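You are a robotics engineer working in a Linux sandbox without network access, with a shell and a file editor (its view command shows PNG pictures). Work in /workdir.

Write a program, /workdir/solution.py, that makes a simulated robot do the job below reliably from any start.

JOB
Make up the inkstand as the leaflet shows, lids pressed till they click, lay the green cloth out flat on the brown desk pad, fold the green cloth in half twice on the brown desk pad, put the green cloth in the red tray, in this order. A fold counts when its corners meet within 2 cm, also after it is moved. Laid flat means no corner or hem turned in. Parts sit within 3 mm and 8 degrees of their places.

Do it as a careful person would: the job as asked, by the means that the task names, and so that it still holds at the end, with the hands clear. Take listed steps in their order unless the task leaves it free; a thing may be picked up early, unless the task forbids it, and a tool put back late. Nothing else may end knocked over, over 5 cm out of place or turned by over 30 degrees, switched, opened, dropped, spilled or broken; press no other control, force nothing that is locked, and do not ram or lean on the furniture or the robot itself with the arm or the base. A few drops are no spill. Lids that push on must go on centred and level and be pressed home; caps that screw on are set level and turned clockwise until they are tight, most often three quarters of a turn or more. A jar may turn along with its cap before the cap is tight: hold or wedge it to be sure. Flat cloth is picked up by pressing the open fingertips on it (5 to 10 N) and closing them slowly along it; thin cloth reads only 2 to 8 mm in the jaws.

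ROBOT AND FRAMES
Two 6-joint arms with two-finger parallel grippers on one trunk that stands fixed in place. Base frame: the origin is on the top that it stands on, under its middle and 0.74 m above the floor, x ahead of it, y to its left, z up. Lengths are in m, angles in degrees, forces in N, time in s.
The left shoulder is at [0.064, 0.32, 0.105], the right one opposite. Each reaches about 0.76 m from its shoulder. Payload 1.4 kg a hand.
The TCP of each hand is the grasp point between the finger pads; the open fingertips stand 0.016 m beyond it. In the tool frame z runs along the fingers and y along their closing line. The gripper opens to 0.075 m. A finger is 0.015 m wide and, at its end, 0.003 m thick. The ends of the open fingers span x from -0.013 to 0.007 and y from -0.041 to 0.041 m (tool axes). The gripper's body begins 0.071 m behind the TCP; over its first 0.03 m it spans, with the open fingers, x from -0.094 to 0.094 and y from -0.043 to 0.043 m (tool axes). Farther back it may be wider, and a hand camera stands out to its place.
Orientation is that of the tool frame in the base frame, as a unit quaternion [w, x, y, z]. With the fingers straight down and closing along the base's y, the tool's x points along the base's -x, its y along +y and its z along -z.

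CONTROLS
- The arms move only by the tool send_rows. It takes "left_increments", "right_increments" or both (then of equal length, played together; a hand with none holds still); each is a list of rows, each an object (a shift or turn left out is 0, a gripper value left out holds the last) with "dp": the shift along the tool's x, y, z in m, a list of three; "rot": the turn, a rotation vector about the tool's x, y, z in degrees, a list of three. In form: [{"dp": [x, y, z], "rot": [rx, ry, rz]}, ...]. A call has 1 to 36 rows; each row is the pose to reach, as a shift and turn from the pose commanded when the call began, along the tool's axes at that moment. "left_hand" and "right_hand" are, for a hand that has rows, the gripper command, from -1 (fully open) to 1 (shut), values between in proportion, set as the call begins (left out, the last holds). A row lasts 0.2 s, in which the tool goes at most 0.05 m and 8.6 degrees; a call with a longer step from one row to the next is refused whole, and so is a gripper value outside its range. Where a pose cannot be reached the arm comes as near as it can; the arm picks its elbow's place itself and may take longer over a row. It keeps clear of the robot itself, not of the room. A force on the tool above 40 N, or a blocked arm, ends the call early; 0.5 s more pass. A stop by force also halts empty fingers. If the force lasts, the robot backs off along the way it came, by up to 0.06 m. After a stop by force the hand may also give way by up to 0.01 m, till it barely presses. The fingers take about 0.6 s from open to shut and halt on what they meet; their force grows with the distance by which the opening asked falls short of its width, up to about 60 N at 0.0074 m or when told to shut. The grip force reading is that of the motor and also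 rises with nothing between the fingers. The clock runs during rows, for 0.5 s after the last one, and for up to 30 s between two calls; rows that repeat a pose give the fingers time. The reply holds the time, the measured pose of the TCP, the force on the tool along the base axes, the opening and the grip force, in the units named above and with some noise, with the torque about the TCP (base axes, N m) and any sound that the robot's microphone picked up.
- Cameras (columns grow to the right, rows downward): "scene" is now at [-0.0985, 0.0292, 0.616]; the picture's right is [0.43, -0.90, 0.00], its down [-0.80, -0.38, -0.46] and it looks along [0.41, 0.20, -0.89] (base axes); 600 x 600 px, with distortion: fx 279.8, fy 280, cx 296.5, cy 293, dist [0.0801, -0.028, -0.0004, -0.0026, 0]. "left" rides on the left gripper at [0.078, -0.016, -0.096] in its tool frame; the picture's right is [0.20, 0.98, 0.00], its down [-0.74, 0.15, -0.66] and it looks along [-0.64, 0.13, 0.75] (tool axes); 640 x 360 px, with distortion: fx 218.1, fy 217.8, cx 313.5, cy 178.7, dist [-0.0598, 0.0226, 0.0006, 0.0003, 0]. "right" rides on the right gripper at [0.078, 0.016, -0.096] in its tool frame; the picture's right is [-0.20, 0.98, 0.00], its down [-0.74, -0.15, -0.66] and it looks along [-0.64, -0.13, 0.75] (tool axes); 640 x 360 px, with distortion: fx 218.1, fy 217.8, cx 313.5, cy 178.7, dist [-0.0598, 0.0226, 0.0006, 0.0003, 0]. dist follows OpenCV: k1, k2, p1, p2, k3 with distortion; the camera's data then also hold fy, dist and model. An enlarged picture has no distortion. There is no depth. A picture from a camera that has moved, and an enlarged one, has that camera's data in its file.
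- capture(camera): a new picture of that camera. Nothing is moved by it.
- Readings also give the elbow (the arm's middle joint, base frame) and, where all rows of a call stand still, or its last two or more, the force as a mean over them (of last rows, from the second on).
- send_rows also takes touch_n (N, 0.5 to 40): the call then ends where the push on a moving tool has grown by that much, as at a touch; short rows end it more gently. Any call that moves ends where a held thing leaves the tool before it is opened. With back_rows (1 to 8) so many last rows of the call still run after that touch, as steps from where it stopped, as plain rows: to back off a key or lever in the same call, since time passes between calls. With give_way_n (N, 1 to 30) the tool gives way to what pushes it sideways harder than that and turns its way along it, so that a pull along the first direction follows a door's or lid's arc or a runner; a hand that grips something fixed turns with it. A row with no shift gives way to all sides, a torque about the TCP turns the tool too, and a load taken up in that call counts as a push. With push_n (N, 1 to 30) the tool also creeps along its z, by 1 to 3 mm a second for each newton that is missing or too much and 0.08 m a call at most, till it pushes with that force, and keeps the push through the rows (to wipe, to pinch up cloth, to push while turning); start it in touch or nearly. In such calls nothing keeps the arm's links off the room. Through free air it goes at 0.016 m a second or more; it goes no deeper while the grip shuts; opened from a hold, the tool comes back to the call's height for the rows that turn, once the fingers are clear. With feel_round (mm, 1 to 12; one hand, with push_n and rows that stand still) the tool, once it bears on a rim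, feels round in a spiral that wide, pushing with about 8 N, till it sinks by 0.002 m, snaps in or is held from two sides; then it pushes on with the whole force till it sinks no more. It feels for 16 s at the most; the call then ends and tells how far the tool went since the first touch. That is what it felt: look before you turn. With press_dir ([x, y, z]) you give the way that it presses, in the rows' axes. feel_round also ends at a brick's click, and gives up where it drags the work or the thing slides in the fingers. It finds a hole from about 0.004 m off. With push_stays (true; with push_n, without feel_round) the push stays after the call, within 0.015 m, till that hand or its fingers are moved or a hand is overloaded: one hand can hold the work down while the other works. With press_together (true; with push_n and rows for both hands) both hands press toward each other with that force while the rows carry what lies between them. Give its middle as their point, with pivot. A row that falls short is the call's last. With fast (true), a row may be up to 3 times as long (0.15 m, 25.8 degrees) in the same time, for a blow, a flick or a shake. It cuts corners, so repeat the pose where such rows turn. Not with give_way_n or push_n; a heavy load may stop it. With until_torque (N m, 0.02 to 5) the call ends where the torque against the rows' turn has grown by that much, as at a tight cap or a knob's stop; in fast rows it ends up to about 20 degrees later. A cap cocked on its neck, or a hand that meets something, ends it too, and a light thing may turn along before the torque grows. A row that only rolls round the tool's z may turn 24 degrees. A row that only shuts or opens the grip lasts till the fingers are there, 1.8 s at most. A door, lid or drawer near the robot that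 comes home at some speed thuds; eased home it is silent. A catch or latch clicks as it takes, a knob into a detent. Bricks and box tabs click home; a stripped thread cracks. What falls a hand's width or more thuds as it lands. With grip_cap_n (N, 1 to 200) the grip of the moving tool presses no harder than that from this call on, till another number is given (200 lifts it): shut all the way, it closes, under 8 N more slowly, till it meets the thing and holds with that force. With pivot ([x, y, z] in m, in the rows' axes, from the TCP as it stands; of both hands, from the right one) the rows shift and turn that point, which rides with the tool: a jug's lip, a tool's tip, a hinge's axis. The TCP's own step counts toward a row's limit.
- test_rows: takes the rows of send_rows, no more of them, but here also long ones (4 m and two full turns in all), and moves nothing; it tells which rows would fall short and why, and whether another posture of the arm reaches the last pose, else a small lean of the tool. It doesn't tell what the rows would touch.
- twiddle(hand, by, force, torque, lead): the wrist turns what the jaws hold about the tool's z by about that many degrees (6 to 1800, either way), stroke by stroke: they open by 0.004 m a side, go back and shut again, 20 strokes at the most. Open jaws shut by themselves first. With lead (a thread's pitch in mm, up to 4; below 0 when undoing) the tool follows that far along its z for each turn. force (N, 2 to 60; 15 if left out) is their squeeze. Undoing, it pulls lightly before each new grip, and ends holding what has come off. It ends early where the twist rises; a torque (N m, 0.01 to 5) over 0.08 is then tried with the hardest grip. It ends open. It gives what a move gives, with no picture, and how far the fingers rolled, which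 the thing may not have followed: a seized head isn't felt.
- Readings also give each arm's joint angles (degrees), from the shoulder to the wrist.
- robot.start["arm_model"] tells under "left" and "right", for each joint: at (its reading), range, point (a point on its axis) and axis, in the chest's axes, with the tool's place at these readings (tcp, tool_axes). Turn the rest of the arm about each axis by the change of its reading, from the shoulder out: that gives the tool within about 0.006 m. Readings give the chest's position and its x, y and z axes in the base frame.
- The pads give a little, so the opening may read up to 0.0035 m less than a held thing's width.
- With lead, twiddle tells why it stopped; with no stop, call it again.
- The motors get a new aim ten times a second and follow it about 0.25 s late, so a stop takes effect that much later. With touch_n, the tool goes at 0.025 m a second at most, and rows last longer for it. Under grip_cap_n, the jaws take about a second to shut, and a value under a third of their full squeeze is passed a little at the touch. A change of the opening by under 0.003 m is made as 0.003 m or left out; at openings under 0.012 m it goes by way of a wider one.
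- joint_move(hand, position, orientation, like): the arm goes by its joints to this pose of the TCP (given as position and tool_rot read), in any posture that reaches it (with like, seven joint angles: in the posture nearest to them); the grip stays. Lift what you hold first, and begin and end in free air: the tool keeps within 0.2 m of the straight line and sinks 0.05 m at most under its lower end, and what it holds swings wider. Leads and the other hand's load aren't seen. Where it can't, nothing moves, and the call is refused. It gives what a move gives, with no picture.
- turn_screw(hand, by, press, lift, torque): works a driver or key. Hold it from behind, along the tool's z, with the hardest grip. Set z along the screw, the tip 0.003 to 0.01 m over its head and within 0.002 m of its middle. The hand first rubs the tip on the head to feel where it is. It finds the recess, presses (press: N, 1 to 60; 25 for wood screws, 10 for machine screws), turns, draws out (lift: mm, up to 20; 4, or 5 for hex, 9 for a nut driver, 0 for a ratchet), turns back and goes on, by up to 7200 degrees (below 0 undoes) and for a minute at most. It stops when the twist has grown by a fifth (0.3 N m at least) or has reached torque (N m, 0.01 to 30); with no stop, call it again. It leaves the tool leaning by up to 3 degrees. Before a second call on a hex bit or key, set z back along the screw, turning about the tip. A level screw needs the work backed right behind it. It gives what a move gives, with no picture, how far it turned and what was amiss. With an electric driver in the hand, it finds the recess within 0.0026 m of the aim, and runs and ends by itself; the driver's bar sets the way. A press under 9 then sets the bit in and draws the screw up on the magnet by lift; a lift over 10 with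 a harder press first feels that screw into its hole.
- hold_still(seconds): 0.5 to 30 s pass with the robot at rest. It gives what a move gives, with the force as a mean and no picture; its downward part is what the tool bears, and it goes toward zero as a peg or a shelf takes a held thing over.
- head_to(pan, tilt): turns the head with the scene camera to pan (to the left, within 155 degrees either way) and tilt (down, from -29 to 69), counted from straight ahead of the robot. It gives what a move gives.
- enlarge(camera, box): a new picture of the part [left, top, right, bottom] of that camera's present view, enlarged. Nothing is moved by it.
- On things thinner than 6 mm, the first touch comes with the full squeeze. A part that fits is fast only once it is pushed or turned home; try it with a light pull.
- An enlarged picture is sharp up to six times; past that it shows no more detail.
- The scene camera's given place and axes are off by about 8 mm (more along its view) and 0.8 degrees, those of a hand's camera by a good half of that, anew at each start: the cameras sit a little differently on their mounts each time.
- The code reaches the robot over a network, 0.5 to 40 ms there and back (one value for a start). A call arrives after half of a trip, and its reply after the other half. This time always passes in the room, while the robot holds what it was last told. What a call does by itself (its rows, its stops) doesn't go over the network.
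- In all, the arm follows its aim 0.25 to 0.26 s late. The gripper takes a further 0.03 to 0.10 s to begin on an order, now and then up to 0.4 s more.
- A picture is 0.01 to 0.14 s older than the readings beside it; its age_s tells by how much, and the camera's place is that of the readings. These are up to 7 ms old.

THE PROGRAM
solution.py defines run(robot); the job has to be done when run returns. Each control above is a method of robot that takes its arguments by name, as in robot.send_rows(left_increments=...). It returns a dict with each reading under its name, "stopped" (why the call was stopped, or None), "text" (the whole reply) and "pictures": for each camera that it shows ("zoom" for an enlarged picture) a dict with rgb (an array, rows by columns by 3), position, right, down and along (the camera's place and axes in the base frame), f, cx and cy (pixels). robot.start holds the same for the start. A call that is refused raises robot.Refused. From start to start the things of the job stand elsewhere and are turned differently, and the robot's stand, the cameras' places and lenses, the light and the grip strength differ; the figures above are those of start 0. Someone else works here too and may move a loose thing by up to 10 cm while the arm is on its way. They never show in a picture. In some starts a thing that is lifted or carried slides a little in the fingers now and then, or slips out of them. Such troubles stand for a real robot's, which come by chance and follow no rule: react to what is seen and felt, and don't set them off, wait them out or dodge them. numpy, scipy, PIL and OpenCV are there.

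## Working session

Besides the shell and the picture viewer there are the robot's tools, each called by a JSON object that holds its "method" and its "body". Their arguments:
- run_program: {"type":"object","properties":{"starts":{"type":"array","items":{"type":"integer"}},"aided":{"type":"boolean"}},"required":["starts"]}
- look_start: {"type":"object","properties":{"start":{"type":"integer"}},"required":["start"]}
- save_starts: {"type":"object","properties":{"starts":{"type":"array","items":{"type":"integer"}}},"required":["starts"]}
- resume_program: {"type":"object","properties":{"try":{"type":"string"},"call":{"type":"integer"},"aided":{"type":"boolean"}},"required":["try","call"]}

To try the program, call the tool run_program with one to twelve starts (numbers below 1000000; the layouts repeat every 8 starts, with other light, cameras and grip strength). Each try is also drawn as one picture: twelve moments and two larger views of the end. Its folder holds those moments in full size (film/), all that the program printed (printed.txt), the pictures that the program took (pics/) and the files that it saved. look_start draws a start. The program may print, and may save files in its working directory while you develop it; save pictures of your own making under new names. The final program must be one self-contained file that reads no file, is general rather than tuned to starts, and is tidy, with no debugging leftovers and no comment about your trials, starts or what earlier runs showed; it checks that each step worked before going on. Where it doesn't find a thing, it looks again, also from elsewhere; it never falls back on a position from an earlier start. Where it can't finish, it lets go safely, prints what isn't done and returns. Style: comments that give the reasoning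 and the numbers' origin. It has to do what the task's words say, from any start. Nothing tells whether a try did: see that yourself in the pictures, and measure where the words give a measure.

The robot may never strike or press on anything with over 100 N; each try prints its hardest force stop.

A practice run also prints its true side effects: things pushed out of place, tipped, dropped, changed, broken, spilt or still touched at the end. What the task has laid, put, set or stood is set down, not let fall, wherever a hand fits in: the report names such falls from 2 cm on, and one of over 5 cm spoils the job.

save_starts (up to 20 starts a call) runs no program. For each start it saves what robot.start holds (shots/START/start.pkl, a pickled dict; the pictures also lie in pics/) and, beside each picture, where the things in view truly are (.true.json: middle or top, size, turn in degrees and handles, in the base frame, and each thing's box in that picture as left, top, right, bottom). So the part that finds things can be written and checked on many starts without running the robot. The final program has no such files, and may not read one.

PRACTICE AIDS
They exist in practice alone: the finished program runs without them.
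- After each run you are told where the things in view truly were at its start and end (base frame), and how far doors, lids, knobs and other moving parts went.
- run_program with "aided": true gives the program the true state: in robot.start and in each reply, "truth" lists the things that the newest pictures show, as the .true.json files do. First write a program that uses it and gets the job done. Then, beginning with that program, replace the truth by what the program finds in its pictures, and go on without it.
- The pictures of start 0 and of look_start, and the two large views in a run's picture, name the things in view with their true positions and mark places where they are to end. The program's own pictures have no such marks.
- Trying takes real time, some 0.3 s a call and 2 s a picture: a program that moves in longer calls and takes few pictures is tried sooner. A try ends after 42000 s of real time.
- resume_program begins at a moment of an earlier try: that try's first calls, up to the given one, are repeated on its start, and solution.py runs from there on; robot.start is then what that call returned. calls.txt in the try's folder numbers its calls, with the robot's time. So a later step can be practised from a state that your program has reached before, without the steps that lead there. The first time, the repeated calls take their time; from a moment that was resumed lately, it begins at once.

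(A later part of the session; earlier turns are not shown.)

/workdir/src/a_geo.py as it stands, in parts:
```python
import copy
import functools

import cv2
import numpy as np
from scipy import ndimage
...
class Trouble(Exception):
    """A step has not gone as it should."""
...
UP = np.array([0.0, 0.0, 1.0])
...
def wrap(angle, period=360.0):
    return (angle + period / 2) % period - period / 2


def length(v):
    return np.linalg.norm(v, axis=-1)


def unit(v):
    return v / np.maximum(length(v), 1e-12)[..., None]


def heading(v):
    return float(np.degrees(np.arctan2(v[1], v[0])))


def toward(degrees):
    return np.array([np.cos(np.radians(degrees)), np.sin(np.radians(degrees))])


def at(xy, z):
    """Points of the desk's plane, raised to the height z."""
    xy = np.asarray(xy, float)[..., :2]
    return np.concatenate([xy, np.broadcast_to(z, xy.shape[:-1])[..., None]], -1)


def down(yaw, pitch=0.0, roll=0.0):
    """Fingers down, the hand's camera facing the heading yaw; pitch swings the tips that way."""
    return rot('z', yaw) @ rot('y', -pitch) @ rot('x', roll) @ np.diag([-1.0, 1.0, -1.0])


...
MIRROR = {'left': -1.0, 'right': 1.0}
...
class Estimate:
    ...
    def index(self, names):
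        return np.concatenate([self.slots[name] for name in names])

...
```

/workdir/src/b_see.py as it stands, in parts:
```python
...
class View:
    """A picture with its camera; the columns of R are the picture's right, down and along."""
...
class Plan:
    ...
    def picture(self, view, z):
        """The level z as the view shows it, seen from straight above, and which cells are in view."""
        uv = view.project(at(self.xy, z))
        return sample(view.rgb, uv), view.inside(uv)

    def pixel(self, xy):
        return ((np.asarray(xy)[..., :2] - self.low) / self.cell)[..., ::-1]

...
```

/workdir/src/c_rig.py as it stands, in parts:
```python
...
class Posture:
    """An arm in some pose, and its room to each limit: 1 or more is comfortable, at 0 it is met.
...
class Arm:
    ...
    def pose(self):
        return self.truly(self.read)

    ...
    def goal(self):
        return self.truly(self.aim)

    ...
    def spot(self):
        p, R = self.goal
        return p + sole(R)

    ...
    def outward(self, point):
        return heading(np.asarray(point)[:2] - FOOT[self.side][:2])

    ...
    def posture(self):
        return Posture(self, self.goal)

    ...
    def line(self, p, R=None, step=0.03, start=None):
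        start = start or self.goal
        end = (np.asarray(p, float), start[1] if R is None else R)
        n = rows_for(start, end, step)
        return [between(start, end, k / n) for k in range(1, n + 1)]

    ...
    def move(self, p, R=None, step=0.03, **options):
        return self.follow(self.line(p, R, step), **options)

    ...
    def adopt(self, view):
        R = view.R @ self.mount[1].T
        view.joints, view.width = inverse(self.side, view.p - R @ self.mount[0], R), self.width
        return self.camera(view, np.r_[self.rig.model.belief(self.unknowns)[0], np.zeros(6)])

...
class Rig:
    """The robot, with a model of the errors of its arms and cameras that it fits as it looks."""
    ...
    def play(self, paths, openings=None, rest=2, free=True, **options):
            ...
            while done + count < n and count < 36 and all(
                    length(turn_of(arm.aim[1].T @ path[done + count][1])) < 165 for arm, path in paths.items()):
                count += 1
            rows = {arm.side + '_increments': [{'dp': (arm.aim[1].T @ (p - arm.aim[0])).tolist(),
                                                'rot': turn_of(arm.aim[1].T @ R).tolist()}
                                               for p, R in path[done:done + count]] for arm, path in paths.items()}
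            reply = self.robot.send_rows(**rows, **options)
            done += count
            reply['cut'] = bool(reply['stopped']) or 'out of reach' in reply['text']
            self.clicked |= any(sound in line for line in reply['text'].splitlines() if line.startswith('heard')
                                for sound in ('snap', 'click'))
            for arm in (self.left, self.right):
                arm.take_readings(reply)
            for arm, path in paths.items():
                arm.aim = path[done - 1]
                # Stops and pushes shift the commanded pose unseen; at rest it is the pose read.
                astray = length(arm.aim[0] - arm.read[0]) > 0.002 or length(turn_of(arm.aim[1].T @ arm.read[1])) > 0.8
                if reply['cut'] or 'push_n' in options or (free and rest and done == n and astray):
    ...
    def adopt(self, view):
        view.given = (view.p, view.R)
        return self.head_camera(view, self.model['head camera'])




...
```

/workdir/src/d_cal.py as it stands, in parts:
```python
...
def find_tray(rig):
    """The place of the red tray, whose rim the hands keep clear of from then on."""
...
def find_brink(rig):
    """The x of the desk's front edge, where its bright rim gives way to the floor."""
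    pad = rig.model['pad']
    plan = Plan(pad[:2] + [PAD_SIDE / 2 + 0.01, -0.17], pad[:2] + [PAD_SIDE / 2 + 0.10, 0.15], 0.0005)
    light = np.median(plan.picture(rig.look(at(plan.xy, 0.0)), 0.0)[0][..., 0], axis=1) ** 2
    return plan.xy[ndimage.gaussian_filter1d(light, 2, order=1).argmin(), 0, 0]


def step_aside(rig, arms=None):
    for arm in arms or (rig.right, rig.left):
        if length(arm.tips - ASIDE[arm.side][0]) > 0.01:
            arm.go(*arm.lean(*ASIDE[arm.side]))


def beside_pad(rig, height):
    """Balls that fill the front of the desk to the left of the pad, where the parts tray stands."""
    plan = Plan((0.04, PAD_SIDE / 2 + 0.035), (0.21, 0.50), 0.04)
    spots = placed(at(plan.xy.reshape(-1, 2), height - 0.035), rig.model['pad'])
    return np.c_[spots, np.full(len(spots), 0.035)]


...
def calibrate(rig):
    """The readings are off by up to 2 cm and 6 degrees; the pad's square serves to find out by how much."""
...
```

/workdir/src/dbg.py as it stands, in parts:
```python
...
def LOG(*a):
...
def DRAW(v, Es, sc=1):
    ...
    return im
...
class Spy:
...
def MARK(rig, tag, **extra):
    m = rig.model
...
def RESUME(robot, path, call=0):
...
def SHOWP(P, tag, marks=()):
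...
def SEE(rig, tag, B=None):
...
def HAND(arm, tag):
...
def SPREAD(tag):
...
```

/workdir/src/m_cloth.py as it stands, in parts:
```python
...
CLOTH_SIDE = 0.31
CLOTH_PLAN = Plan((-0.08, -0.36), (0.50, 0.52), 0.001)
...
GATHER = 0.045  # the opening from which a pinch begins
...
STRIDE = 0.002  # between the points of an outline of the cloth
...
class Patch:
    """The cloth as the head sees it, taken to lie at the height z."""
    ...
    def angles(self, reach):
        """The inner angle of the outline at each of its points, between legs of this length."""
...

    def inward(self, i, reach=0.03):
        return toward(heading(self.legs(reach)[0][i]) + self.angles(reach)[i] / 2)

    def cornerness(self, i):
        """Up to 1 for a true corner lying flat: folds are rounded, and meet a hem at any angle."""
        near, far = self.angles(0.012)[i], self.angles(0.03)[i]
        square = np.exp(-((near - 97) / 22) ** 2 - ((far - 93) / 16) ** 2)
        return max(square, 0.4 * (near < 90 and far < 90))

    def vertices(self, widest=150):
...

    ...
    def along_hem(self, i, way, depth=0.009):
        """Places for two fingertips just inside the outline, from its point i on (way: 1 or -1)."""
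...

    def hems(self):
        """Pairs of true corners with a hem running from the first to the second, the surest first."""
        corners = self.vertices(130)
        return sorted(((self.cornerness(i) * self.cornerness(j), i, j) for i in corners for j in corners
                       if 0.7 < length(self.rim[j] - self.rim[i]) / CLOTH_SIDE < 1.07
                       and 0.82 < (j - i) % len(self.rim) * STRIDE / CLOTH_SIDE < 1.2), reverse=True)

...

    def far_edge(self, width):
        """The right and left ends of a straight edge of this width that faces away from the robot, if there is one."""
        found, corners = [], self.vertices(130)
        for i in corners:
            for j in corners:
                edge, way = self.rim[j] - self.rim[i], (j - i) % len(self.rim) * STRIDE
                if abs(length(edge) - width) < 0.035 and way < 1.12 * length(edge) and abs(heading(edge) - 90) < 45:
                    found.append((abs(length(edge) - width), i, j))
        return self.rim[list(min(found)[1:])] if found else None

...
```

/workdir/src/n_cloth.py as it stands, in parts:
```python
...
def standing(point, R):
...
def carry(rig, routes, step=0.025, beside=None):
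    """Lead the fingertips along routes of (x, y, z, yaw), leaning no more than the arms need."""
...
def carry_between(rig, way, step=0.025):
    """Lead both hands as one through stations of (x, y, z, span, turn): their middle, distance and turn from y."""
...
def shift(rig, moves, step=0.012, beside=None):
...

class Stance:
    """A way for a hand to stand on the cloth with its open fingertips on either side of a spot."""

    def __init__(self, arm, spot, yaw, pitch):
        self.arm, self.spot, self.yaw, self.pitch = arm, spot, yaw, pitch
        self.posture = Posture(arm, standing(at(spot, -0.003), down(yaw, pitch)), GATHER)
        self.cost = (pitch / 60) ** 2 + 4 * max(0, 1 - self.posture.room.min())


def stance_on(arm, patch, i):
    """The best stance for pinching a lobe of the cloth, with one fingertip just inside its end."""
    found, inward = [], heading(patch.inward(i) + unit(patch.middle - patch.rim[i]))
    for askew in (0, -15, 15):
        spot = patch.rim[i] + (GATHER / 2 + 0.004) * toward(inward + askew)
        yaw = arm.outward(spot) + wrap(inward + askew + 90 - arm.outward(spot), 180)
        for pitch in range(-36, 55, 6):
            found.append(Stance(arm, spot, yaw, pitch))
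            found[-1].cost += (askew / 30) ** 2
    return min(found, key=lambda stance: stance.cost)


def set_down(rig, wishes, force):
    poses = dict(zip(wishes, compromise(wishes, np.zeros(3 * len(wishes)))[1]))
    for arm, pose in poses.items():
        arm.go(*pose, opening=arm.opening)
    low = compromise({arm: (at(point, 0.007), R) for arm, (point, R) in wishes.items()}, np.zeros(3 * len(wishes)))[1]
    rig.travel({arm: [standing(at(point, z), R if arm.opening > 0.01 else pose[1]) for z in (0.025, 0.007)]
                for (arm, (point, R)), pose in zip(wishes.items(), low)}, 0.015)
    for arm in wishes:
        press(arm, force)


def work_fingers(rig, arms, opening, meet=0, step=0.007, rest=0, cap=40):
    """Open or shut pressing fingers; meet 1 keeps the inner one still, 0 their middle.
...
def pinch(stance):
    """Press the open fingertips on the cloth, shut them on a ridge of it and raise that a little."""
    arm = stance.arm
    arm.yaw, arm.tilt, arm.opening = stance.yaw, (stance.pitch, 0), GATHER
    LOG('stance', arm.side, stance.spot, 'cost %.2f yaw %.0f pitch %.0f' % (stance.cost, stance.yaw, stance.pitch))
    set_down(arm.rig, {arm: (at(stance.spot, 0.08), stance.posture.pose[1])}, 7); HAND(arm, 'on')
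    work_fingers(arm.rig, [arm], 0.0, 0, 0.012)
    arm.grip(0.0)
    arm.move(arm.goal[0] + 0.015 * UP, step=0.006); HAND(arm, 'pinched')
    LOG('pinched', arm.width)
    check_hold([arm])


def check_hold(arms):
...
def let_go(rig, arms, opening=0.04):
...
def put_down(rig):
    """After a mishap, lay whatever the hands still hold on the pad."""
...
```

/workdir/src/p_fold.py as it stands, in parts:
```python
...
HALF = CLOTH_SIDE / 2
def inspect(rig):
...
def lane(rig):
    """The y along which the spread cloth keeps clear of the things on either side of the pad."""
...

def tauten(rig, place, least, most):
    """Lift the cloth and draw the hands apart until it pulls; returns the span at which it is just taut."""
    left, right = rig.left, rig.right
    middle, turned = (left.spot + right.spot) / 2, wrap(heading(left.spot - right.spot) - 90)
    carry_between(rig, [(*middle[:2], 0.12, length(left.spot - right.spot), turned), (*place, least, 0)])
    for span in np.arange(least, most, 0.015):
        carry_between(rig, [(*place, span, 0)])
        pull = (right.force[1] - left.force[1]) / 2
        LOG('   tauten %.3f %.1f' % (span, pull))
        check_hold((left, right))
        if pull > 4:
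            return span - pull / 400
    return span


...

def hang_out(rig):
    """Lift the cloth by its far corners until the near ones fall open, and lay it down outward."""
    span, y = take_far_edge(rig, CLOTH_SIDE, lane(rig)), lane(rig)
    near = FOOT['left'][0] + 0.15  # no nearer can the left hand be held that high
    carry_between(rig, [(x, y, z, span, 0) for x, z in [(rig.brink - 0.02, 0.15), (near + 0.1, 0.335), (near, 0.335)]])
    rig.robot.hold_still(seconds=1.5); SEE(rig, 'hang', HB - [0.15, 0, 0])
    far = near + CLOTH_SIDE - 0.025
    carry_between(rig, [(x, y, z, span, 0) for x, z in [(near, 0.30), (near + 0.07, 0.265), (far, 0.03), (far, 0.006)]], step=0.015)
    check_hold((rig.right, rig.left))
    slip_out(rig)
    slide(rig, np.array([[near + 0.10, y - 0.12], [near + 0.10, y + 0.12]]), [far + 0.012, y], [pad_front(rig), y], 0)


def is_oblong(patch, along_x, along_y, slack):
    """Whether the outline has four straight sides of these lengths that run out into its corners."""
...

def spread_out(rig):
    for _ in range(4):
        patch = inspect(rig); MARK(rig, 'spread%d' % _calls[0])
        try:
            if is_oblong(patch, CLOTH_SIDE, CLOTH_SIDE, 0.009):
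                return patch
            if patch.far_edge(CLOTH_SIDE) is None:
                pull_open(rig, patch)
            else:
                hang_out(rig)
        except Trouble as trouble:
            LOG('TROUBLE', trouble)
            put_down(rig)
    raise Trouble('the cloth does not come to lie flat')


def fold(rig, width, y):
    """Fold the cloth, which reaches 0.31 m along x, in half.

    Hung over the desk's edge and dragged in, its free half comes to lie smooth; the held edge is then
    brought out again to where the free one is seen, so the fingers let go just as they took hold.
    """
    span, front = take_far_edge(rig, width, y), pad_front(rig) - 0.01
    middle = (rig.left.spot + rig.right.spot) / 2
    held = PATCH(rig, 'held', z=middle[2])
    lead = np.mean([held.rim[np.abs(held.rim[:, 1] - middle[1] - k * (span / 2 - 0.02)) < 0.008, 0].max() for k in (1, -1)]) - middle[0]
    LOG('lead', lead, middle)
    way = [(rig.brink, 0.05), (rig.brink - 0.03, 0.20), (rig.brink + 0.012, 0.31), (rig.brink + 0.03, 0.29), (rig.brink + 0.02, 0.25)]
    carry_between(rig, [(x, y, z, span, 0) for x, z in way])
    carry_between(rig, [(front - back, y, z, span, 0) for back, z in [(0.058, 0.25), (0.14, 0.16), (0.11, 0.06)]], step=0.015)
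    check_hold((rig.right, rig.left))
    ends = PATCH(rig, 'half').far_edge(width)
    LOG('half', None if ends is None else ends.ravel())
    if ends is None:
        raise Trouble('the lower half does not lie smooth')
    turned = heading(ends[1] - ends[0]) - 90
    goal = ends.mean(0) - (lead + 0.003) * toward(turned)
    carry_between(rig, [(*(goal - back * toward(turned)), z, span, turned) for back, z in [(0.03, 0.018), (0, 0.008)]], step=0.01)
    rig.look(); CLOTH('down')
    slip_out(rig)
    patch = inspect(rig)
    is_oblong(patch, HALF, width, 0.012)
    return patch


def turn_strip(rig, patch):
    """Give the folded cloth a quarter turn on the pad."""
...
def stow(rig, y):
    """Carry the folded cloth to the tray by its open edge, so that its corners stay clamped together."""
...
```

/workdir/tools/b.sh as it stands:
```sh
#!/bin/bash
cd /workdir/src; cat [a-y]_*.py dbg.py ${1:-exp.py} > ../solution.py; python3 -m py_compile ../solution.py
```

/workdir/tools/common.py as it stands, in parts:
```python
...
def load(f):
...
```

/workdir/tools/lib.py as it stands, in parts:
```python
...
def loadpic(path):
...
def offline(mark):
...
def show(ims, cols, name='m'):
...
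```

View /workdir/pics/m.png

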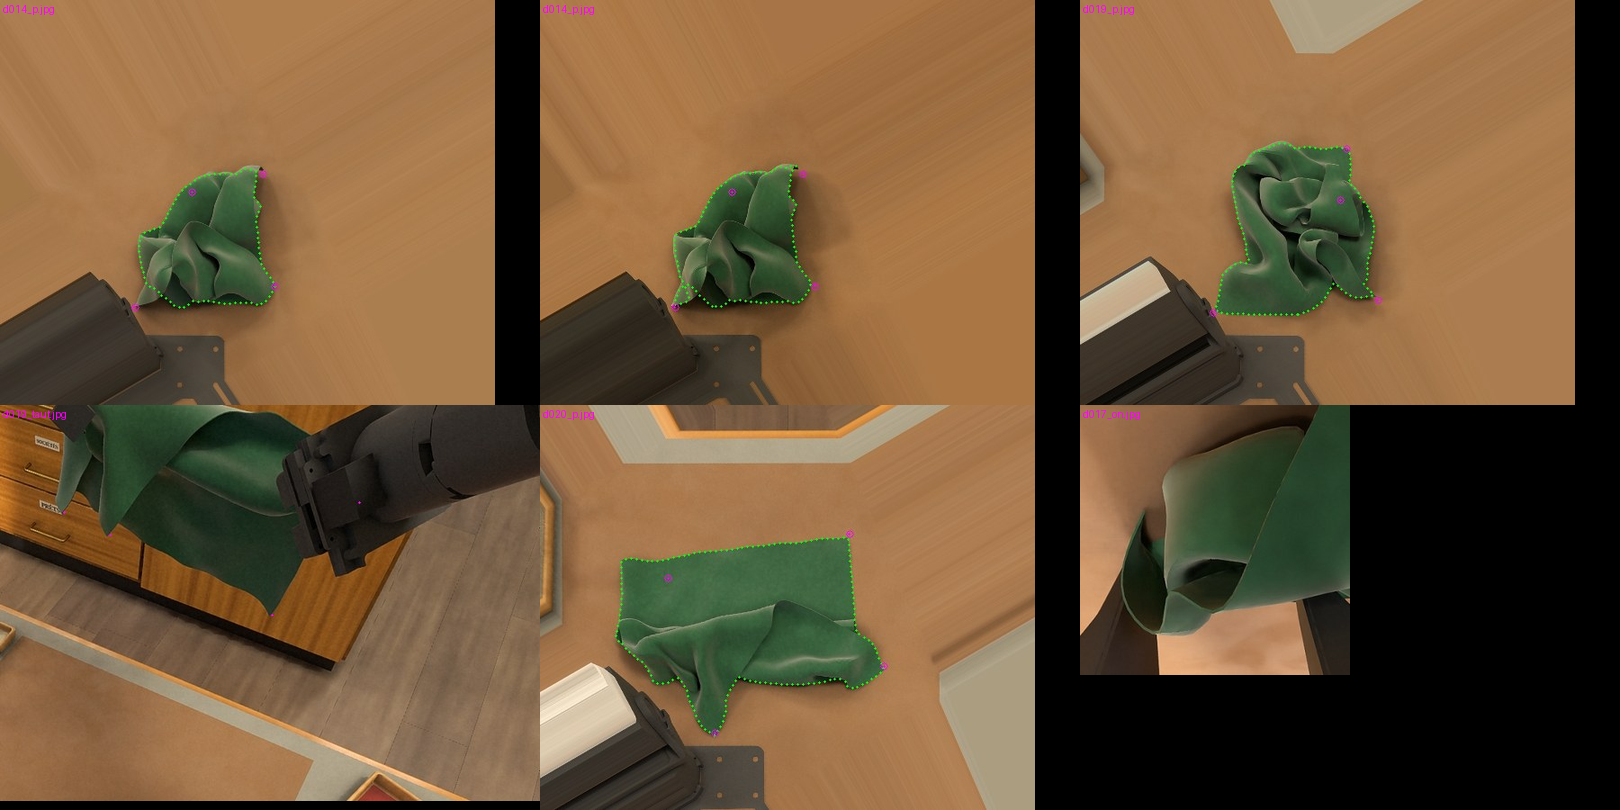

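```bash
cd /workdir
python3 - <<'EOF'
import re
p='/workdir/src/c_rig.py'; s=open(p).read()
s=s.replace("""            reply['cut'] = bool(reply['stopped']) or 'out of reach' in reply['text']
""","""            short = np.array(re.findall(r'short by ([\\d.]+) m and ([\\d.]+) deg', reply['text']) or [[9, 9]], float)
            reply['cut'] = bool(reply['stopped']) or ('out of reach' in reply['text'] and (short > [0.004, 3]).any())
""")
open(p,'w').write(s)
p='/workdir/src/a_geo.py'; s=open(p).read()
s=s.replace("import functools\n","import functools\nimport itertools\nimport re\n",1)
open(p,'w').write(s)

p='/workdir/src/n_cloth.py'; s=open(p).read()
a=s.index("class Stance:"); b=s.index("def set_down(")
s=s[:a]+'''class Stance:
    """A way for a hand to stand on the cloth, with one open fingertip on outer and the other toward a heading."""

    def __init__(self, arm, outer, direction, pitch, cost):
        self.arm, self.pitch, self.spot = arm, pitch, outer + GATHER / 2 * toward(direction)
        self.yaw = arm.outward(self.spot) + wrap(direction + 90 - arm.outward(self.spot), 180)
        self.inner = np.sign(toward(self.yaw + 90) @ toward(direction))
        self.posture = Posture(arm, standing(at(self.spot, -0.003), down(self.yaw, pitch)), GATHER)
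        room = min(self.posture.room.min(), self.posture.apart(arm.other.posture) - 0.5)
        self.cost = cost + (pitch / 60) ** 2 + 4 * max(0, 1 - room)


def stance_on(arm, patch, i, way):
    """The best stance for pinching a corner. A ridge forms most surely across a hem, less so across the diagonal."""
    (outer, along), (_, across) = patch.along_hem(i, way), patch.along_hem(i, -way)
    return min((Stance(arm, outer, heading(inner - outer), pitch, cost) for pitch in range(-30, 55, 6)
                for inner, cost in ((along, 0), (across, 0.4), ((along + across) / 2, 0.8))), key=lambda each: each.cost)


'''+s[b:]
s=s.replace("""    arm.yaw, arm.tilt, arm.opening = stance.yaw, (stance.pitch, 0), GATHER
""","""    arm.yaw, arm.tilt, arm.inner, arm.opening = stance.yaw, (stance.pitch, 0), stance.inner, GATHER
""")
s=s.replace("work_fingers(arm.rig, [arm], 0.0, 0, 0.012)","work_fingers(arm.rig, [arm], 0.0, 1, 0.012)")
s=s.replace("arm.move(arm.goal[0] + 0.015 * UP, step=0.006); HAND(arm, 'pinched')","arm.move(arm.goal[0] + 0.015 * UP, step=0.006)")
s=s.replace("stance.posture.pose[1])}, 7); HAND(arm, 'on')","stance.posture.pose[1])}, 7)")
open(p,'w').write(s)

p='/workdir/src/p_fold.py'; s=open(p).read()
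a=s.index("def tauten("); b=s.index("def hang_out(")
s=s[:a]+'''def tauten(rig, place):
    """Lift the cloth and draw the hands apart until it pulls; returns the span at which it is just taut."""
    left, right = rig.left, rig.right
    now = length(left.spot - right.spot)
    least, turned = max(now - 0.01, 0.16), wrap(heading(left.spot - right.spot) - 90)
    carry(rig, {arm: [[*arm.spot[:2], 0.12, arm.yaw],
                      [*(place + [0, -MIRROR[arm.side] * least / 2, 0]), np.clip(arm.yaw - turned, -30, 50)]]
                for arm in (left, right)})
    for span in np.arange(least, 0.40, 0.012):
        carry_between(rig, [(*place, span, 0)])
        pull = (right.force[1] - left.force[1]) / 2
        LOG('   tauten %.3f %.1f' % (span, pull))
        check_hold((left, right))
        if pull > 5:
            break
    return span - 0.015


def neighbouring_corners(rig, patch, rng):
    """Stances for the left and right hands on the two vertices of the outline that most likely end one hem."""
    stance, options = functools.lru_cache(None)(stance_on), []
    blunt = np.maximum(patch.angles(0.03) - 90, 0) / 20
    for i, j in itertools.permutations(patch.vertices(140), 2):
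        apart, around = length(patch.rim[j] - patch.rim[i]), (j - i) % len(patch.rim) * STRIDE
        if apart > 0.10 and around < 1.4 * apart:
            doubt = sum(blunt[k] - patch.cornerness(k) for k in (i, j)) + abs(apart - CLOTH_SIDE) / 0.06 + 8 * around / apart
            for one, other in (((i, 1), (j, -1)), ((j, -1), (i, 1))):
                left, right = stance(rig.left, patch, *one), stance(rig.right, patch, *other)
                turned = wrap(heading(left.spot - right.spot) - 90)
                if max(left.cost, right.cost) < 2.5 and abs(turned) < 115:
                    options.append((doubt + left.cost + right.cost + (turned / 100) ** 2 + 0.5 * rng.random(), left, right))
    for c, left, right in sorted(options, key=lambda o: o[0])[:3]: LOG('option', left.spot.round(3), right.spot.round(3), '%.1f %.1f %.1f' % (left.cost, right.cost, c))
    if not options:
        raise Trouble('the hands cannot get at the cloth')
    return min(options, key=lambda option: option[0])[1:]


def pull_open(rig, patch, rng):
    """Pinch two neighbouring corners, hang the cloth over the desk's edge and drag it in, which smooths its far half."""
    left, right = neighbouring_corners(rig, patch, rng); SHOWP(patch, 'q', [left.spot, right.spot])
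    pinch(right)
    if rig.right.posture.apart(left.posture) < 2:
        shift(rig, {rig.right: at(0.03 * unit(right.spot - left.spot), 0.02)}, beside=left.posture)
    pinch(left)
    span = tauten(rig, np.array([rig.brink - 0.06, lane(rig), 0.32])); SEE(rig, 'taut')
    way = [(0.035, 0.28), (0.04, 0.12), (-0.04, 0.04), (-0.19, 0.04), (-0.23, 0.10), (-0.25, 0.02)]
    carry_between(rig, [(rig.brink + x, lane(rig), z, span, 0) for x, z in way])
    let_go(rig, (rig.right, rig.left))


'''+s[b:]
a=s.index("def spread_out("); b=s.index("def fold(")
s=s[:a]+'''def spread_out(rig, rounds=6):
    rng = np.random.default_rng(0)
    for k in range(rounds):
        patch = inspect(rig); MARK(rig, 'spread%d' % _calls[0])
        try:
            if patch.area > 0.8 * CLOTH_SIDE ** 2 and is_oblong(patch, CLOTH_SIDE, CLOTH_SIDE, 0.009):
                return patch
            if patch.far_edge(CLOTH_SIDE, 0.018) is None:
                pull_open(rig, patch, rng)
            else:
                hang_out(rig)
        except Trouble as trouble:
            LOG('TROUBLE', trouble)
            put_down(rig)
    inspect(rig)
    raise Trouble('the cloth does not come to lie flat')


'''+s[b:]
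open(p,'w').write(s)
p='/workdir/src/m_cloth.py'; s=open(p).read()
s=s.replace("def far_edge(self, width):","def far_edge(self, width, slack=0.035):").replace("abs(length(edge) - width) < 0.035 and","abs(length(edge) - width) < slack and")
open(p,'w').write(s)
EOF
cat > src/exp_flat.txt <<'EOF'
def main(robot):
    rig, _ = RESUME(robot, '/workdir/runs/036_start0/mark_end.pkl', 168); L, R = rig.left, rig.right
    step_aside(rig); rig.brink = find_brink(rig); find_tray(rig); rig.obstacles['parts tray'] = beside_pad(rig, 0.04); LOG('pad', rig.model['pad'], rig.brink)
    hang_out(rig); is_oblong(inspect(rig), CLOTH_SIDE, CLOTH_SIDE, 0.009); MARK(rig, 'flat')
    patch = fold(rig, CLOTH_SIDE, lane(rig)); MARK(rig, 'fold1')
    turn_strip(rig, patch)
    fold(rig, HALF, lane(rig) - 0.05); SPREAD('fold2'); MARK(rig, 'fold2')
    stow(rig, lane(rig) - 0.05); SPREAD('end')
EOF
cat > src/exp.py <<'EOF'
def main(robot):
    rig = Rig(Spy(robot)); L, R = rig.left, rig.right
    calibrate(rig); rig.brink = find_brink(rig); find_tray(rig); rig.obstacles['parts tray'] = beside_pad(rig, 0.04); LOG('pad', rig.model['pad'], rig.brink); MARK(rig, 'cal')
    spread_out(rig, 4); MARK(rig, 'flat')
EOF
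tools/b.sh; cat > /tmp/t8.py <<'EOF'
exec(open('/workdir/tools/lib.py').read())
import time
for run,mk in (('066_start0','mark_cal'),('066_start2','mark_cal'),('066_start6','mark_spread94'),('066_start0','mark_spread90')):
    rig,_=offline(run+'/'+mk+'.pkl'); d=pickle.load(open('/workdir/runs/'+run+'/'+mk+'.pkl','rb')); rig.__dict__.update(d['more'])
    print(run, mk, d['calls'])
EOF
python3 /tmp/t8.py; ls runs/066_start6/pics | tail -20; nproc; free -g | head -2
```

```text
066_start0 mark_cal 50
066_start2 mark_cal 50
066_start6 mark_spread94 94
066_start0 mark_spread90 90
077_zoom.json
077_zoom.png
084_zoom.json
084_zoom.png
092_zoom.json
092_zoom.png
103_zoom.json
103_zoom.png
112_scene.json
112_scene.png
113_zoom.json
113_zoom.png
122_scene.json
122_scene.png
123_zoom.json
123_zoom.png
131_scene.json
131_scene.png
132_zoom.json
132_zoom.png
2
               total        used        free      shared  buff/cache   available
Mem:               3           0           3           0           0           3
```

```bash
cd /workdir && cat >> tools/lib.py <<'EOF'
def replayed(run, mark, back=0):
    """rig + Patch from the last head zoom taken before the mark"""
    rig, _ = offline('%s/mark_%s.pkl' % (run, mark)); d = pickle.load(open('/workdir/runs/%s/mark_%s.pkl' % (run, mark), 'rb')); rig.__dict__.update(d['more'])
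    return rig, d
def patch_from(rig, path, z=0.002):
    rig.look = lambda *a: rig.adopt(View(loadpic(path)))
    return Patch(rig, z)
EOF
cat > /tmp/t8.py <<'EOF'
exec(open('/workdir/tools/lib.py').read())
import time
LOG=print; ims=[]
for run,mk,pic in (('066_start0','spread52',0),('066_start2','spread52',0),('066_start6','spread94','113'),('066_start0','spread90',-1)):
    rig,d=replayed(run,mk)
    zs=sorted(glob.glob('/workdir/runs/%s/pics/*_zoom.png'%run))
    if pic==0:
        sc=[f for f in sorted(glob.glob('/workdir/runs/%s/pics/*_scene.png'%run)) if int(os.path.basename(f)[:3])>40]
        f=[z for z in zs if z>sc[1]][0]
    elif pic==-1: f=zs[-1]
    else: f='/workdir/runs/%s/pics/%s_zoom.png'%(run,pic)
    P=patch_from(rig,f); t=time.time()
    l,r=neighbouring_corners(rig,P,np.random.default_rng(0)); print(run,f[-12:],'%.1fs'%(time.time()-t),l.yaw,l.pitch,r.yaw,r.pitch)
    im=CLOTH_PLAN.picture(P.view,0.002)[0]
    im=DRAW(im*(170/np.percentile(im[...,0],70)),[CLOTH_PLAN.pixel(P.rim[::3]),CLOTH_PLAN.pixel(P.rim[P.vertices(140)])])
    for s,c in ((l,(0,255,255)),(r,(255,0,0))):
        for k in (-1,1): cv2.circle(im,tuple(int(t) for t in CLOTH_PLAN.pixel(s.spot+k*GATHER/2*toward(s.yaw+90))),4,c,2 if k==s.inner else -1)
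    ims.append(im[::-1,::-1][100:480,120:520])
show(ims,4)
EOF
python3 /tmp/t8.py
```

```text
option [0.25  0.173] [0.174 0.162] 0.0 0.2 12.7
option [0.174 0.162] [0.25  0.173] 0.0 0.0 12.9
option [0.25  0.173] [0.163 0.164] 0.0 0.4 13.0
066_start0 062_zoom.png 3.1s -90.0 0 110.40988283380398 24
option [0.18  0.286] [0.271 0.201] 0.4 0.4 12.2
option [0.252 0.178] [0.164 0.169] 0.0 0.1 12.9
option [0.175 0.166] [0.252 0.178] 0.0 0.1 13.2
066_start2 062_zoom.png 2.8s -71.9958383940866 -12 7.765166018425319 30
option [0.29  0.329] [0.311 0.137] 0.0 0.1 8.1
option [0.29  0.329] [0.197 0.091] 0.0 0.0 10.6
option [0.291 0.113] [0.197 0.091] 0.0 0.0 11.3
066_start6 113_zoom.png 4.2s 1.1691393279074314 0 6.2034479016917885 18
option [0.275 0.153] [0.169 0.138] 0.0 0.0 11.3
option [0.169 0.138] [0.275 0.153] 0.0 0.0 11.8
option [0.287 0.252] [0.297 0.182] 0.0 0.2 14.2
066_start0 110_zoom.png 2.6s -75.67728002179646 0 83.6598082540901 12
```

View /workdir/pics/m.png

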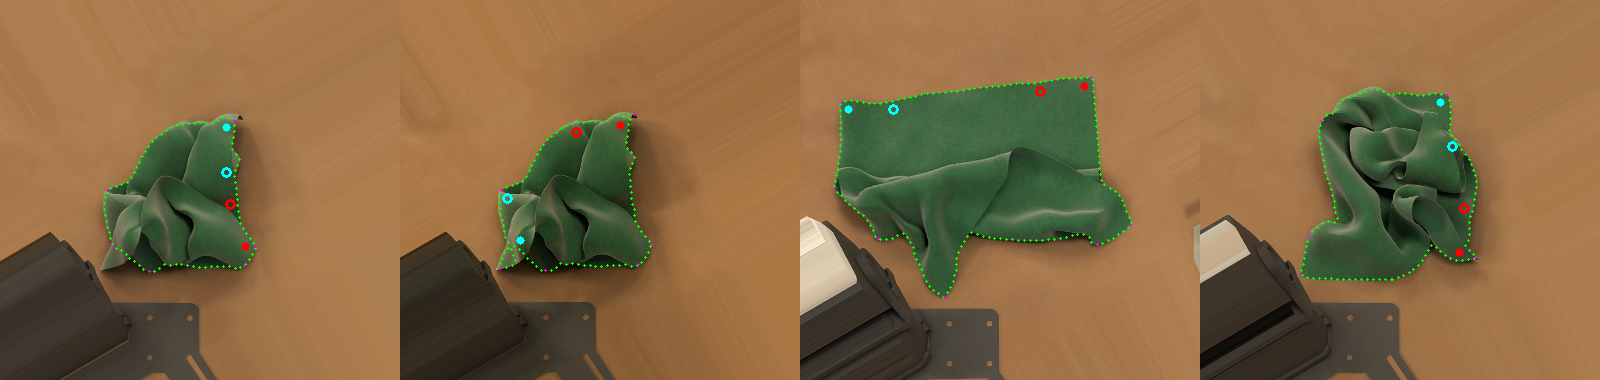

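```bash
cd /workdir && python3 - <<'EOF'
p='/workdir/src/n_cloth.py'; s=open(p).read()
s=s.replace("""                for inner, cost in ((along, 0), (across, 0.4), ((along + across) / 2, 0.8))), key=lambda each: each.cost)
""","""                for inner, cost in ((along, patch.bulge(i, way) / 0.003), (across, 0.4 + patch.bulge(i, -way) / 0.003),
                                    ((along + across) / 2, 1.0))), key=lambda each: each.cost)
""")
open(p,'w').write(s)
p='/workdir/src/m_cloth.py'; s=open(p).read()
a=s.index("    def hems(self):"); b=s.index("    def far_edge(")
s=s[:a]+'''    def bulge(self, i, way):
        """How far the next 6 cm of the outline stray from a straight line."""
        leg = np.roll(self.rim, -i, 0)[::way][3:30]
        return np.ptp(leg @ toward(heading(leg[-1] - leg[0]) + 90))

'''+s[b:]
a=s.index("    def inward(self"); b=s.index("    def cornerness(")
s=s[:a]+s[b:]
open(p,'w').write(s)
p='/workdir/src/p_fold.py'; s=open(p).read()
s=s.replace("max(left.cost, right.cost) < 2.5","max(left.cost, right.cost) < 3")
open(p,'w').write(s)
EOF
cat > src/exp.py <<'EOF'
def main(robot):
    if robot.start['t'] > 1: return flat(robot)
    rig = Rig(Spy(robot)); L, R = rig.left, rig.right
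    calibrate(rig); rig.brink = find_brink(rig); find_tray(rig); rig.obstacles['parts tray'] = beside_pad(rig, 0.04); LOG('pad', rig.model['pad'], rig.brink); MARK(rig, 'cal')
    spread_out(rig, 4); MARK(rig, 'flat')
EOF
sed 's/def main/def flat/' src/exp_flat.txt >> src/exp.py; tools/b.sh; python3 /tmp/t8.py
```

```text
option [0.255 0.188] [0.163 0.174] 1.0 1.2 14.8
option [0.255 0.188] [0.155 0.177] 1.0 1.2 14.9
option [0.163 0.174] [0.255 0.188] 1.0 1.1 15.0
066_start0 062_zoom.png 3.1s 48.31625730756923 0 154.20702221985863 30
option [0.173 0.262] [0.257 0.194] 1.0 1.1 13.6
option [0.257 0.194] [0.156 0.182] 1.0 1.2 15.0
option [0.164 0.178] [0.257 0.194] 1.0 1.1 15.2
066_start2 062_zoom.png 2.8s 39.32320403156109 -12 49.56454677501411 18
option [0.268 0.351] [0.291 0.113] 0.8 0.7 9.5
option [0.268 0.351] [0.187 0.098] 0.8 1.0 12.5
option [0.291 0.113] [0.187 0.098] 0.3 1.0 12.6
066_start6 113_zoom.png 4.2s 90.00000000000001 0 95.9468630539735 6
option [0.279 0.173] [0.162 0.156] 1.0 1.2 13.5
option [0.162 0.156] [0.279 0.173] 1.0 1.1 13.9
option [0.265 0.25 ] [0.297 0.182] 1.0 1.1 16.1
066_start0 110_zoom.png 2.5s 52.161359989101754 0 136.5610652310579 24
```

{"method": "run_program", "body": {"starts": [0,2,5,6,9,11], "aided": true}}

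```text
start 0: the program ran to its end; ended at 368 s after 223 calls; force stops 0; side effects: none; picture: runs/067_start0/film.png
truly, at the start (base frame, m): inkstand base middle [0.11, 0.538, 0.015], turned 94.0 degrees; inkwell middle [0.278, 0.631, 0.027], turned 97.0 degrees; pen socket middle [0.375, 0.525, 0.022], turned 92.0 degrees; desk pen middle [0.355, 0.474, 0.066], turned 92.0 degrees; inkwell middle [0.35, 0.634, 0.027], turned 88.0 degrees; pen socket middle [0.259, 0.522, 0.022], turned 92.0 degrees; desk pen middle [0.283, 0.471, 0.066], turned 92.0 degrees; sand shaker middle [0.317, 0.524, 0.028], turned 92.0 degrees; inkwell lid middle [0.351, 0.574, 0.015], turned 92.0 degrees; inkwell lid middle [0.279, 0.571, 0.015], turned 92.0 degrees; green cloth middle [0.185, 0.217, 0.025], its own corners [[0.276, 0.157, 0.006], [0.256, 0.236, 0.001], [0.128, 0.3, 0.001], [0.152, 0.144, 0.001]], 18% lying open; brown desk pad top [0.2, 0.215, 0.0], turned 90.0 degrees; red tray inside top [0.235, -0.137, 0.005], turned 90.0 degrees; inkstand leaflet middle [-0.139, 0.569, 0.133], turned 78.0 degrees; red tray middle [0.235, -0.137, 0.011], turned 90.0 degrees; inkstand parts tray middle [0.316, 0.558, 0.019], turned 92.0 degrees
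truly, at the end (base frame, m): inkstand base middle [0.11, 0.538, 0.015], turned 94.0 degrees; inkwell middle [0.278, 0.631, 0.027], turned 97.0 degrees; pen socket middle [0.375, 0.525, 0.022], turned 92.0 degrees; desk pen middle [0.355, 0.474, 0.066], turned 92.0 degrees; inkwell middle [0.35, 0.634, 0.027], turned 88.0 degrees; pen socket middle [0.259, 0.522, 0.022], turned 92.0 degrees; desk pen middle [0.283, 0.471, 0.066], turned 92.0 degrees; sand shaker middle [0.317, 0.524, 0.028], turned 92.0 degrees; inkwell lid middle [0.351, 0.574, 0.015], turned 92.0 degrees; inkwell lid middle [0.279, 0.571, 0.015], turned 92.0 degrees; green cloth middle [0.191, 0.218, 0.015], its own corners [[0.188, 0.294, 0.036], [0.153, 0.343, 0.01], [0.225, 0.28, 0.007], [0.224, 0.092, 0.018]], 18% lying open; brown desk pad top [0.2, 0.215, 0.0], turned 90.0 degrees; red tray inside top [0.235, -0.137, 0.005], turned 90.0 degrees; inkstand parts tray middle [0.316, 0.558, 0.019], turned 92.0 degrees; red tray middle [0.235, -0.137, 0.011], turned 90.0 degrees

start 2: the program ran to its end; ended at 391 s after 229 calls; force stops 0; side effects: none; picture: runs/067_start2/film.png
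truly, at the start (base frame, m): inkstand base middle [0.108, 0.549, 0.015], turned 91.0 degrees; inkwell middle [0.267, 0.623, 0.027], turned 97.0 degrees; pen socket middle [0.364, 0.516, 0.022], turned 92.0 degrees; desk pen middle [0.344, 0.465, 0.066], turned 92.0 degrees; inkwell middle [0.339, 0.625, 0.027], turned 88.0 degrees; pen socket middle [0.249, 0.513, 0.022], turned 92.0 degrees; desk pen middle [0.272, 0.463, 0.066], turned 92.0 degrees; sand shaker middle [0.307, 0.515, 0.028], turned 92.0 degrees; inkwell lid middle [0.341, 0.565, 0.015], turned 92.0 degrees; inkwell lid middle [0.269, 0.563, 0.015], turned 92.0 degrees; green cloth middle [0.185, 0.217, 0.025], its own corners [[0.276, 0.157, 0.006], [0.256, 0.236, 0.001], [0.128, 0.3, 0.001], [0.152, 0.144, 0.001]], 18% lying open; brown desk pad top [0.2, 0.215, 0.0], turned 90.0 degrees; red tray inside top [0.275, -0.128, 0.005], turned 69.0 degrees; red tray middle [0.275, -0.128, 0.011], turned 69.0 degrees; inkstand leaflet middle [-0.145, 0.495, 0.133], turned 89.0 degrees; inkstand parts tray middle [0.306, 0.549, 0.019], turned 92.0 degrees
truly, at the end (base frame, m): inkstand base middle [0.108, 0.549, 0.015], turned 91.0 degrees; inkwell middle [0.267, 0.623, 0.027], turned 97.0 degrees; pen socket middle [0.364, 0.516, 0.022], turned 92.0 degrees; desk pen middle [0.344, 0.465, 0.066], turned 92.0 degrees; inkwell middle [0.339, 0.625, 0.027], turned 88.0 degrees; pen socket middle [0.249, 0.513, 0.022], turned 92.0 degrees; desk pen middle [0.272, 0.463, 0.066], turned 92.0 degrees; sand shaker middle [0.307, 0.515, 0.028], turned 92.0 degrees; inkwell lid middle [0.341, 0.565, 0.015], turned 92.0 degrees; inkwell lid middle [0.269, 0.563, 0.015], turned 92.0 degrees; green cloth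 middle [0.259, 0.201, 0.002], its own corners [[0.41, 0.045, 0.008], [0.115, 0.053, 0.005], [0.12, 0.356, 0.001], [0.404, 0.355, 0.001]], 90% lying open; brown desk pad top [0.2, 0.215, 0.0], turned 90.0 degrees; red tray inside top [0.275, -0.128, 0.005], turned 69.0 degrees; inkstand parts tray middle [0.306, 0.549, 0.019], turned 92.0 degrees; red tray middle [0.275, -0.128, 0.011], turned 69.0 degrees

start 5: the program ran to its end; ended at 402 s after 247 calls; force stops 0; side effects: none; picture: runs/067_start5/film.png
truly, at the start (base frame, m): inkstand base middle [0.112, 0.537, 0.015], turned 93.0 degrees; inkwell middle [0.264, 0.61, 0.027], turned 95.0 degrees; pen socket middle [0.358, 0.501, 0.022], turned 90.0 degrees; desk pen middle [0.336, 0.45, 0.066], turned 90.0 degrees; inkwell middle [0.336, 0.61, 0.027], turned 86.0 degrees; pen socket middle [0.242, 0.501, 0.022], turned 90.0 degrees; desk pen middle [0.264, 0.45, 0.066], turned 90.0 degrees; sand shaker middle [0.3, 0.501, 0.028], turned 90.0 degrees; inkwell lid middle [0.336, 0.55, 0.015], turned 90.0 degrees; inkwell lid middle [0.264, 0.55, 0.015], turned 90.0 degrees; green cloth middle [0.185, 0.217, 0.025], its own corners [[0.276, 0.157, 0.006], [0.256, 0.236, 0.001], [0.128, 0.3, 0.001], [0.152, 0.144, 0.001]], 18% lying open; brown desk pad top [0.2, 0.215, 0.0], turned 90.0 degrees; red tray inside top [0.273, -0.152, 0.005], turned 83.0 degrees; inkstand parts tray middle [0.3, 0.535, 0.019], turned 90.0 degrees; red tray middle [0.273, -0.152, 0.011], turned 83.0 degrees; inkstand leaflet middle [-0.114, 0.584, 0.133], turned 88.0 degrees
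truly, at the end (base frame, m): inkstand base middle [0.112, 0.537, 0.015], turned 93.0 degrees; inkwell middle [0.264, 0.61, 0.027], turned 95.0 degrees; pen socket middle [0.358, 0.501, 0.022], turned 90.0 degrees; desk pen middle [0.336, 0.45, 0.066], turned 90.0 degrees; inkwell middle [0.336, 0.61, 0.027], turned 86.0 degrees; pen socket middle [0.242, 0.501, 0.022], turned 90.0 degrees; desk pen middle [0.264, 0.45, 0.066], turned 90.0 degrees; sand shaker middle [0.3, 0.501, 0.028], turned 90.0 degrees; inkwell lid middle [0.336, 0.55, 0.015], turned 90.0 degrees; inkwell lid middle [0.264, 0.55, 0.015], turned 90.0 degrees; green cloth middle [0.41, 0.197, -0.027], its own corners [[0.451, 0.366, -0.109], [0.393, 0.312, 0.01], [0.348, 0.032, 0.001], [0.446, 0.066, -0.142]], 42% lying open; brown desk pad top [0.2, 0.215, 0.0], turned 90.0 degrees; red tray inside top [0.273, -0.152, 0.005], turned 83.0 degrees; red tray middle [0.273, -0.152, 0.011], turned 83.0 degrees; inkstand parts tray middle [0.3, 0.535, 0.019], turned 90.0 degrees

start 6: the program ran to its end; ended at 328 s after 199 calls; force stops 0; side effects: none; picture: runs/067_start6/film.png
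truly, at the start (base frame, m): inkstand base middle [0.123, 0.567, 0.015], turned 90.0 degrees; inkwell middle [0.281, 0.623, 0.027], turned 93.0 degrees; pen socket middle [0.371, 0.512, 0.022], turned 88.0 degrees; desk pen middle [0.348, 0.461, 0.066], turned 88.0 degrees; inkwell middle [0.353, 0.621, 0.027], turned 84.0 degrees; pen socket middle [0.256, 0.515, 0.022], turned 88.0 degrees; desk pen middle [0.276, 0.463, 0.066], turned 88.0 degrees; sand shaker middle [0.314, 0.513, 0.028], turned 88.0 degrees; inkwell lid middle [0.351, 0.561, 0.015], turned 88.0 degrees; inkwell lid middle [0.279, 0.563, 0.015], turned 88.0 degrees; green cloth middle [0.185, 0.217, 0.025], its own corners [[0.276, 0.157, 0.006], [0.256, 0.236, 0.001], [0.128, 0.3, 0.001], [0.152, 0.144, 0.001]], 18% lying open; brown desk pad top [0.2, 0.215, 0.0], turned 90.0 degrees; red tray inside top [0.269, -0.143, 0.005], turned 74.0 degrees; inkstand parts tray middle [0.315, 0.547, 0.019], turned 88.0 degrees; red tray middle [0.269, -0.143, 0.011], turned 74.0 degrees; inkstand leaflet middle [-0.158, 0.525, 0.133], turned 80.0 degrees
truly, at the end (base frame, m): inkstand base middle [0.122, 0.567, 0.015], turned 90.0 degrees; inkwell middle [0.246, 0.644, 0.027], turned 87.0 degrees; pen socket middle [0.325, 0.523, 0.022], turned 82.0 degrees; desk pen middle [0.293, 0.478, 0.066], turned 81.0 degrees; inkwell middle [0.317, 0.635, 0.027], turned 78.0 degrees; pen socket middle [0.211, 0.539, 0.022], turned 82.0 degrees; desk pen middle [0.222, 0.488, 0.066], turned 82.0 degrees; sand shaker middle [0.268, 0.531, 0.028], turned 82.0 degrees; inkwell lid middle [0.31, 0.575, 0.015], turned 82.0 degrees; inkwell lid middle [0.238, 0.585, 0.015], turned 82.0 degrees; green cloth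 middle [0.272, 0.224, 0.003], its own corners [[0.384, 0.399, 0.004], [0.229, 0.326, 0.003], [0.208, 0.081, 0.001], [0.437, 0.096, 0.001]], 79% lying open; brown desk pad top [0.2, 0.215, 0.0], turned 90.0 degrees; red tray inside top [0.269, -0.143, 0.005], turned 74.0 degrees; red tray middle [0.269, -0.143, 0.011], turned 74.0 degrees; inkstand parts tray middle [0.272, 0.565, 0.019], turned 82.0 degrees

start 9: the program ran to its end; ended at 369 s after 231 calls; force stops 0; side effects: none; picture: runs/067_start9/film.png
truly, at the start (base frame, m): inkstand base middle [0.113, 0.559, 0.015], turned 86.0 degrees; inkwell middle [0.294, 0.633, 0.027], turned 88.0 degrees; pen socket middle [0.374, 0.513, 0.022], turned 83.0 degrees; desk pen middle [0.346, 0.465, 0.066], turned 83.0 degrees; inkwell middle [0.366, 0.624, 0.027], turned 79.0 degrees; pen socket middle [0.26, 0.527, 0.022], turned 83.0 degrees; desk pen middle [0.275, 0.474, 0.066], turned 83.0 degrees; sand shaker middle [0.317, 0.52, 0.028], turned 83.0 degrees; inkwell lid middle [0.358, 0.564, 0.015], turned 83.0 degrees; inkwell lid middle [0.287, 0.573, 0.015], turned 83.0 degrees; green cloth middle [0.185, 0.217, 0.025], its own corners [[0.276, 0.157, 0.006], [0.256, 0.236, 0.001], [0.128, 0.3, 0.001], [0.152, 0.144, 0.001]], 18% lying open; brown desk pad top [0.2, 0.215, 0.0], turned 90.0 degrees; red tray inside top [0.264, -0.156, 0.005], turned 95.0 degrees; red tray middle [0.264, -0.156, 0.011], turned 95.0 degrees; inkstand parts tray middle [0.321, 0.554, 0.019], turned 83.0 degrees; inkstand leaflet middle [-0.153, 0.447, 0.133], turned 82.0 degrees
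truly, at the end (base frame, m): inkstand base middle [0.113, 0.559, 0.015], turned 86.0 degrees; inkwell middle [0.294, 0.633, 0.027], turned 88.0 degrees; pen socket middle [0.374, 0.513, 0.022], turned 83.0 degrees; desk pen middle [0.346, 0.465, 0.066], turned 83.0 degrees; inkwell middle [0.366, 0.624, 0.027], turned 79.0 degrees; pen socket middle [0.26, 0.527, 0.022], turned 83.0 degrees; desk pen middle [0.275, 0.474, 0.066], turned 83.0 degrees; sand shaker middle [0.317, 0.52, 0.028], turned 83.0 degrees; inkwell lid middle [0.358, 0.564, 0.015], turned 83.0 degrees; inkwell lid middle [0.287, 0.573, 0.015], turned 83.0 degrees; green cloth middle [0.201, 0.206, 0.014], its own corners [[0.322, 0.253, 0.001], [0.189, 0.339, 0.002], [0.24, 0.237, 0.004], [0.178, 0.03, 0.005]], 31% lying open; brown desk pad top [0.2, 0.215, 0.0], turned 90.0 degrees; red tray inside top [0.264, -0.156, 0.005], turned 95.0 degrees; red tray middle [0.264, -0.156, 0.011], turned 95.0 degrees; inkstand parts tray middle [0.321, 0.554, 0.019], turned 83.0 degrees

start 11: the program ran to its end; ended at 336 s after 201 calls; force stops 0; side effects: none; picture: runs/067_start11/film.png
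truly, at the start (base frame, m): inkstand base middle [0.092, 0.551, 0.015], turned 105.0 degrees; inkwell middle [0.281, 0.644, 0.027], turned 92.0 degrees; pen socket middle [0.368, 0.53, 0.022], turned 87.0 degrees; desk pen middle [0.344, 0.481, 0.066], turned 87.0 degrees; inkwell middle [0.353, 0.64, 0.027], turned 83.0 degrees; pen socket middle [0.253, 0.537, 0.022], turned 87.0 degrees; desk pen middle [0.272, 0.485, 0.066], turned 87.0 degrees; sand shaker middle [0.311, 0.534, 0.028], turned 87.0 degrees; inkwell lid middle [0.349, 0.581, 0.015], turned 87.0 degrees; inkwell lid middle [0.278, 0.584, 0.015], turned 87.0 degrees; green cloth middle [0.185, 0.217, 0.025], its own corners [[0.276, 0.157, 0.006], [0.256, 0.236, 0.001], [0.128, 0.3, 0.001], [0.152, 0.144, 0.001]], 18% lying open; brown desk pad top [0.2, 0.215, 0.0], turned 90.0 degrees; red tray inside top [0.245, -0.132, 0.005], turned 84.0 degrees; inkstand parts tray middle [0.313, 0.568, 0.019], turned 87.0 degrees; red tray middle [0.245, -0.132, 0.011], turned 84.0 degrees; inkstand leaflet middle [-0.14, 0.514, 0.133], turned 88.0 degrees
truly, at the end (base frame, m): inkstand base middle [0.092, 0.551, 0.015], turned 105.0 degrees; pen socket middle [0.368, 0.53, 0.022], turned 87.0 degrees; desk pen middle [0.344, 0.481, 0.066], turned 87.0 degrees; desk pen middle [0.272, 0.485, 0.066], turned 87.0 degrees; green cloth middle [0.266, 0.197, 0.006], its own corners [[0.183, 0.093, 0.035], [0.407, 0.167, 0.001], [0.389, 0.357, 0.001], [0.226, 0.29, 0.002]], 57% lying open; brown desk pad top [0.2, 0.215, 0.0], turned 90.0 degrees; red tray inside top [0.245, -0.132, 0.005], turned 84.0 degrees; inkstand parts tray middle [0.313, 0.568, 0.019], turned 87.0 degrees; red tray middle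 [0.245, -0.132, 0.011], turned 84.0 degrees
```

{"method": "resume_program", "body": {"try": "036_start0", "call": 168, "aided": true}}

```text
refused: try: one of 065_start5, 065_start0, 066_start2, 066_start5, 066_start0, 066_start6, 067_start5, 067_start11, 067_start6, 067_start2, 067_start9, 067_start0
```

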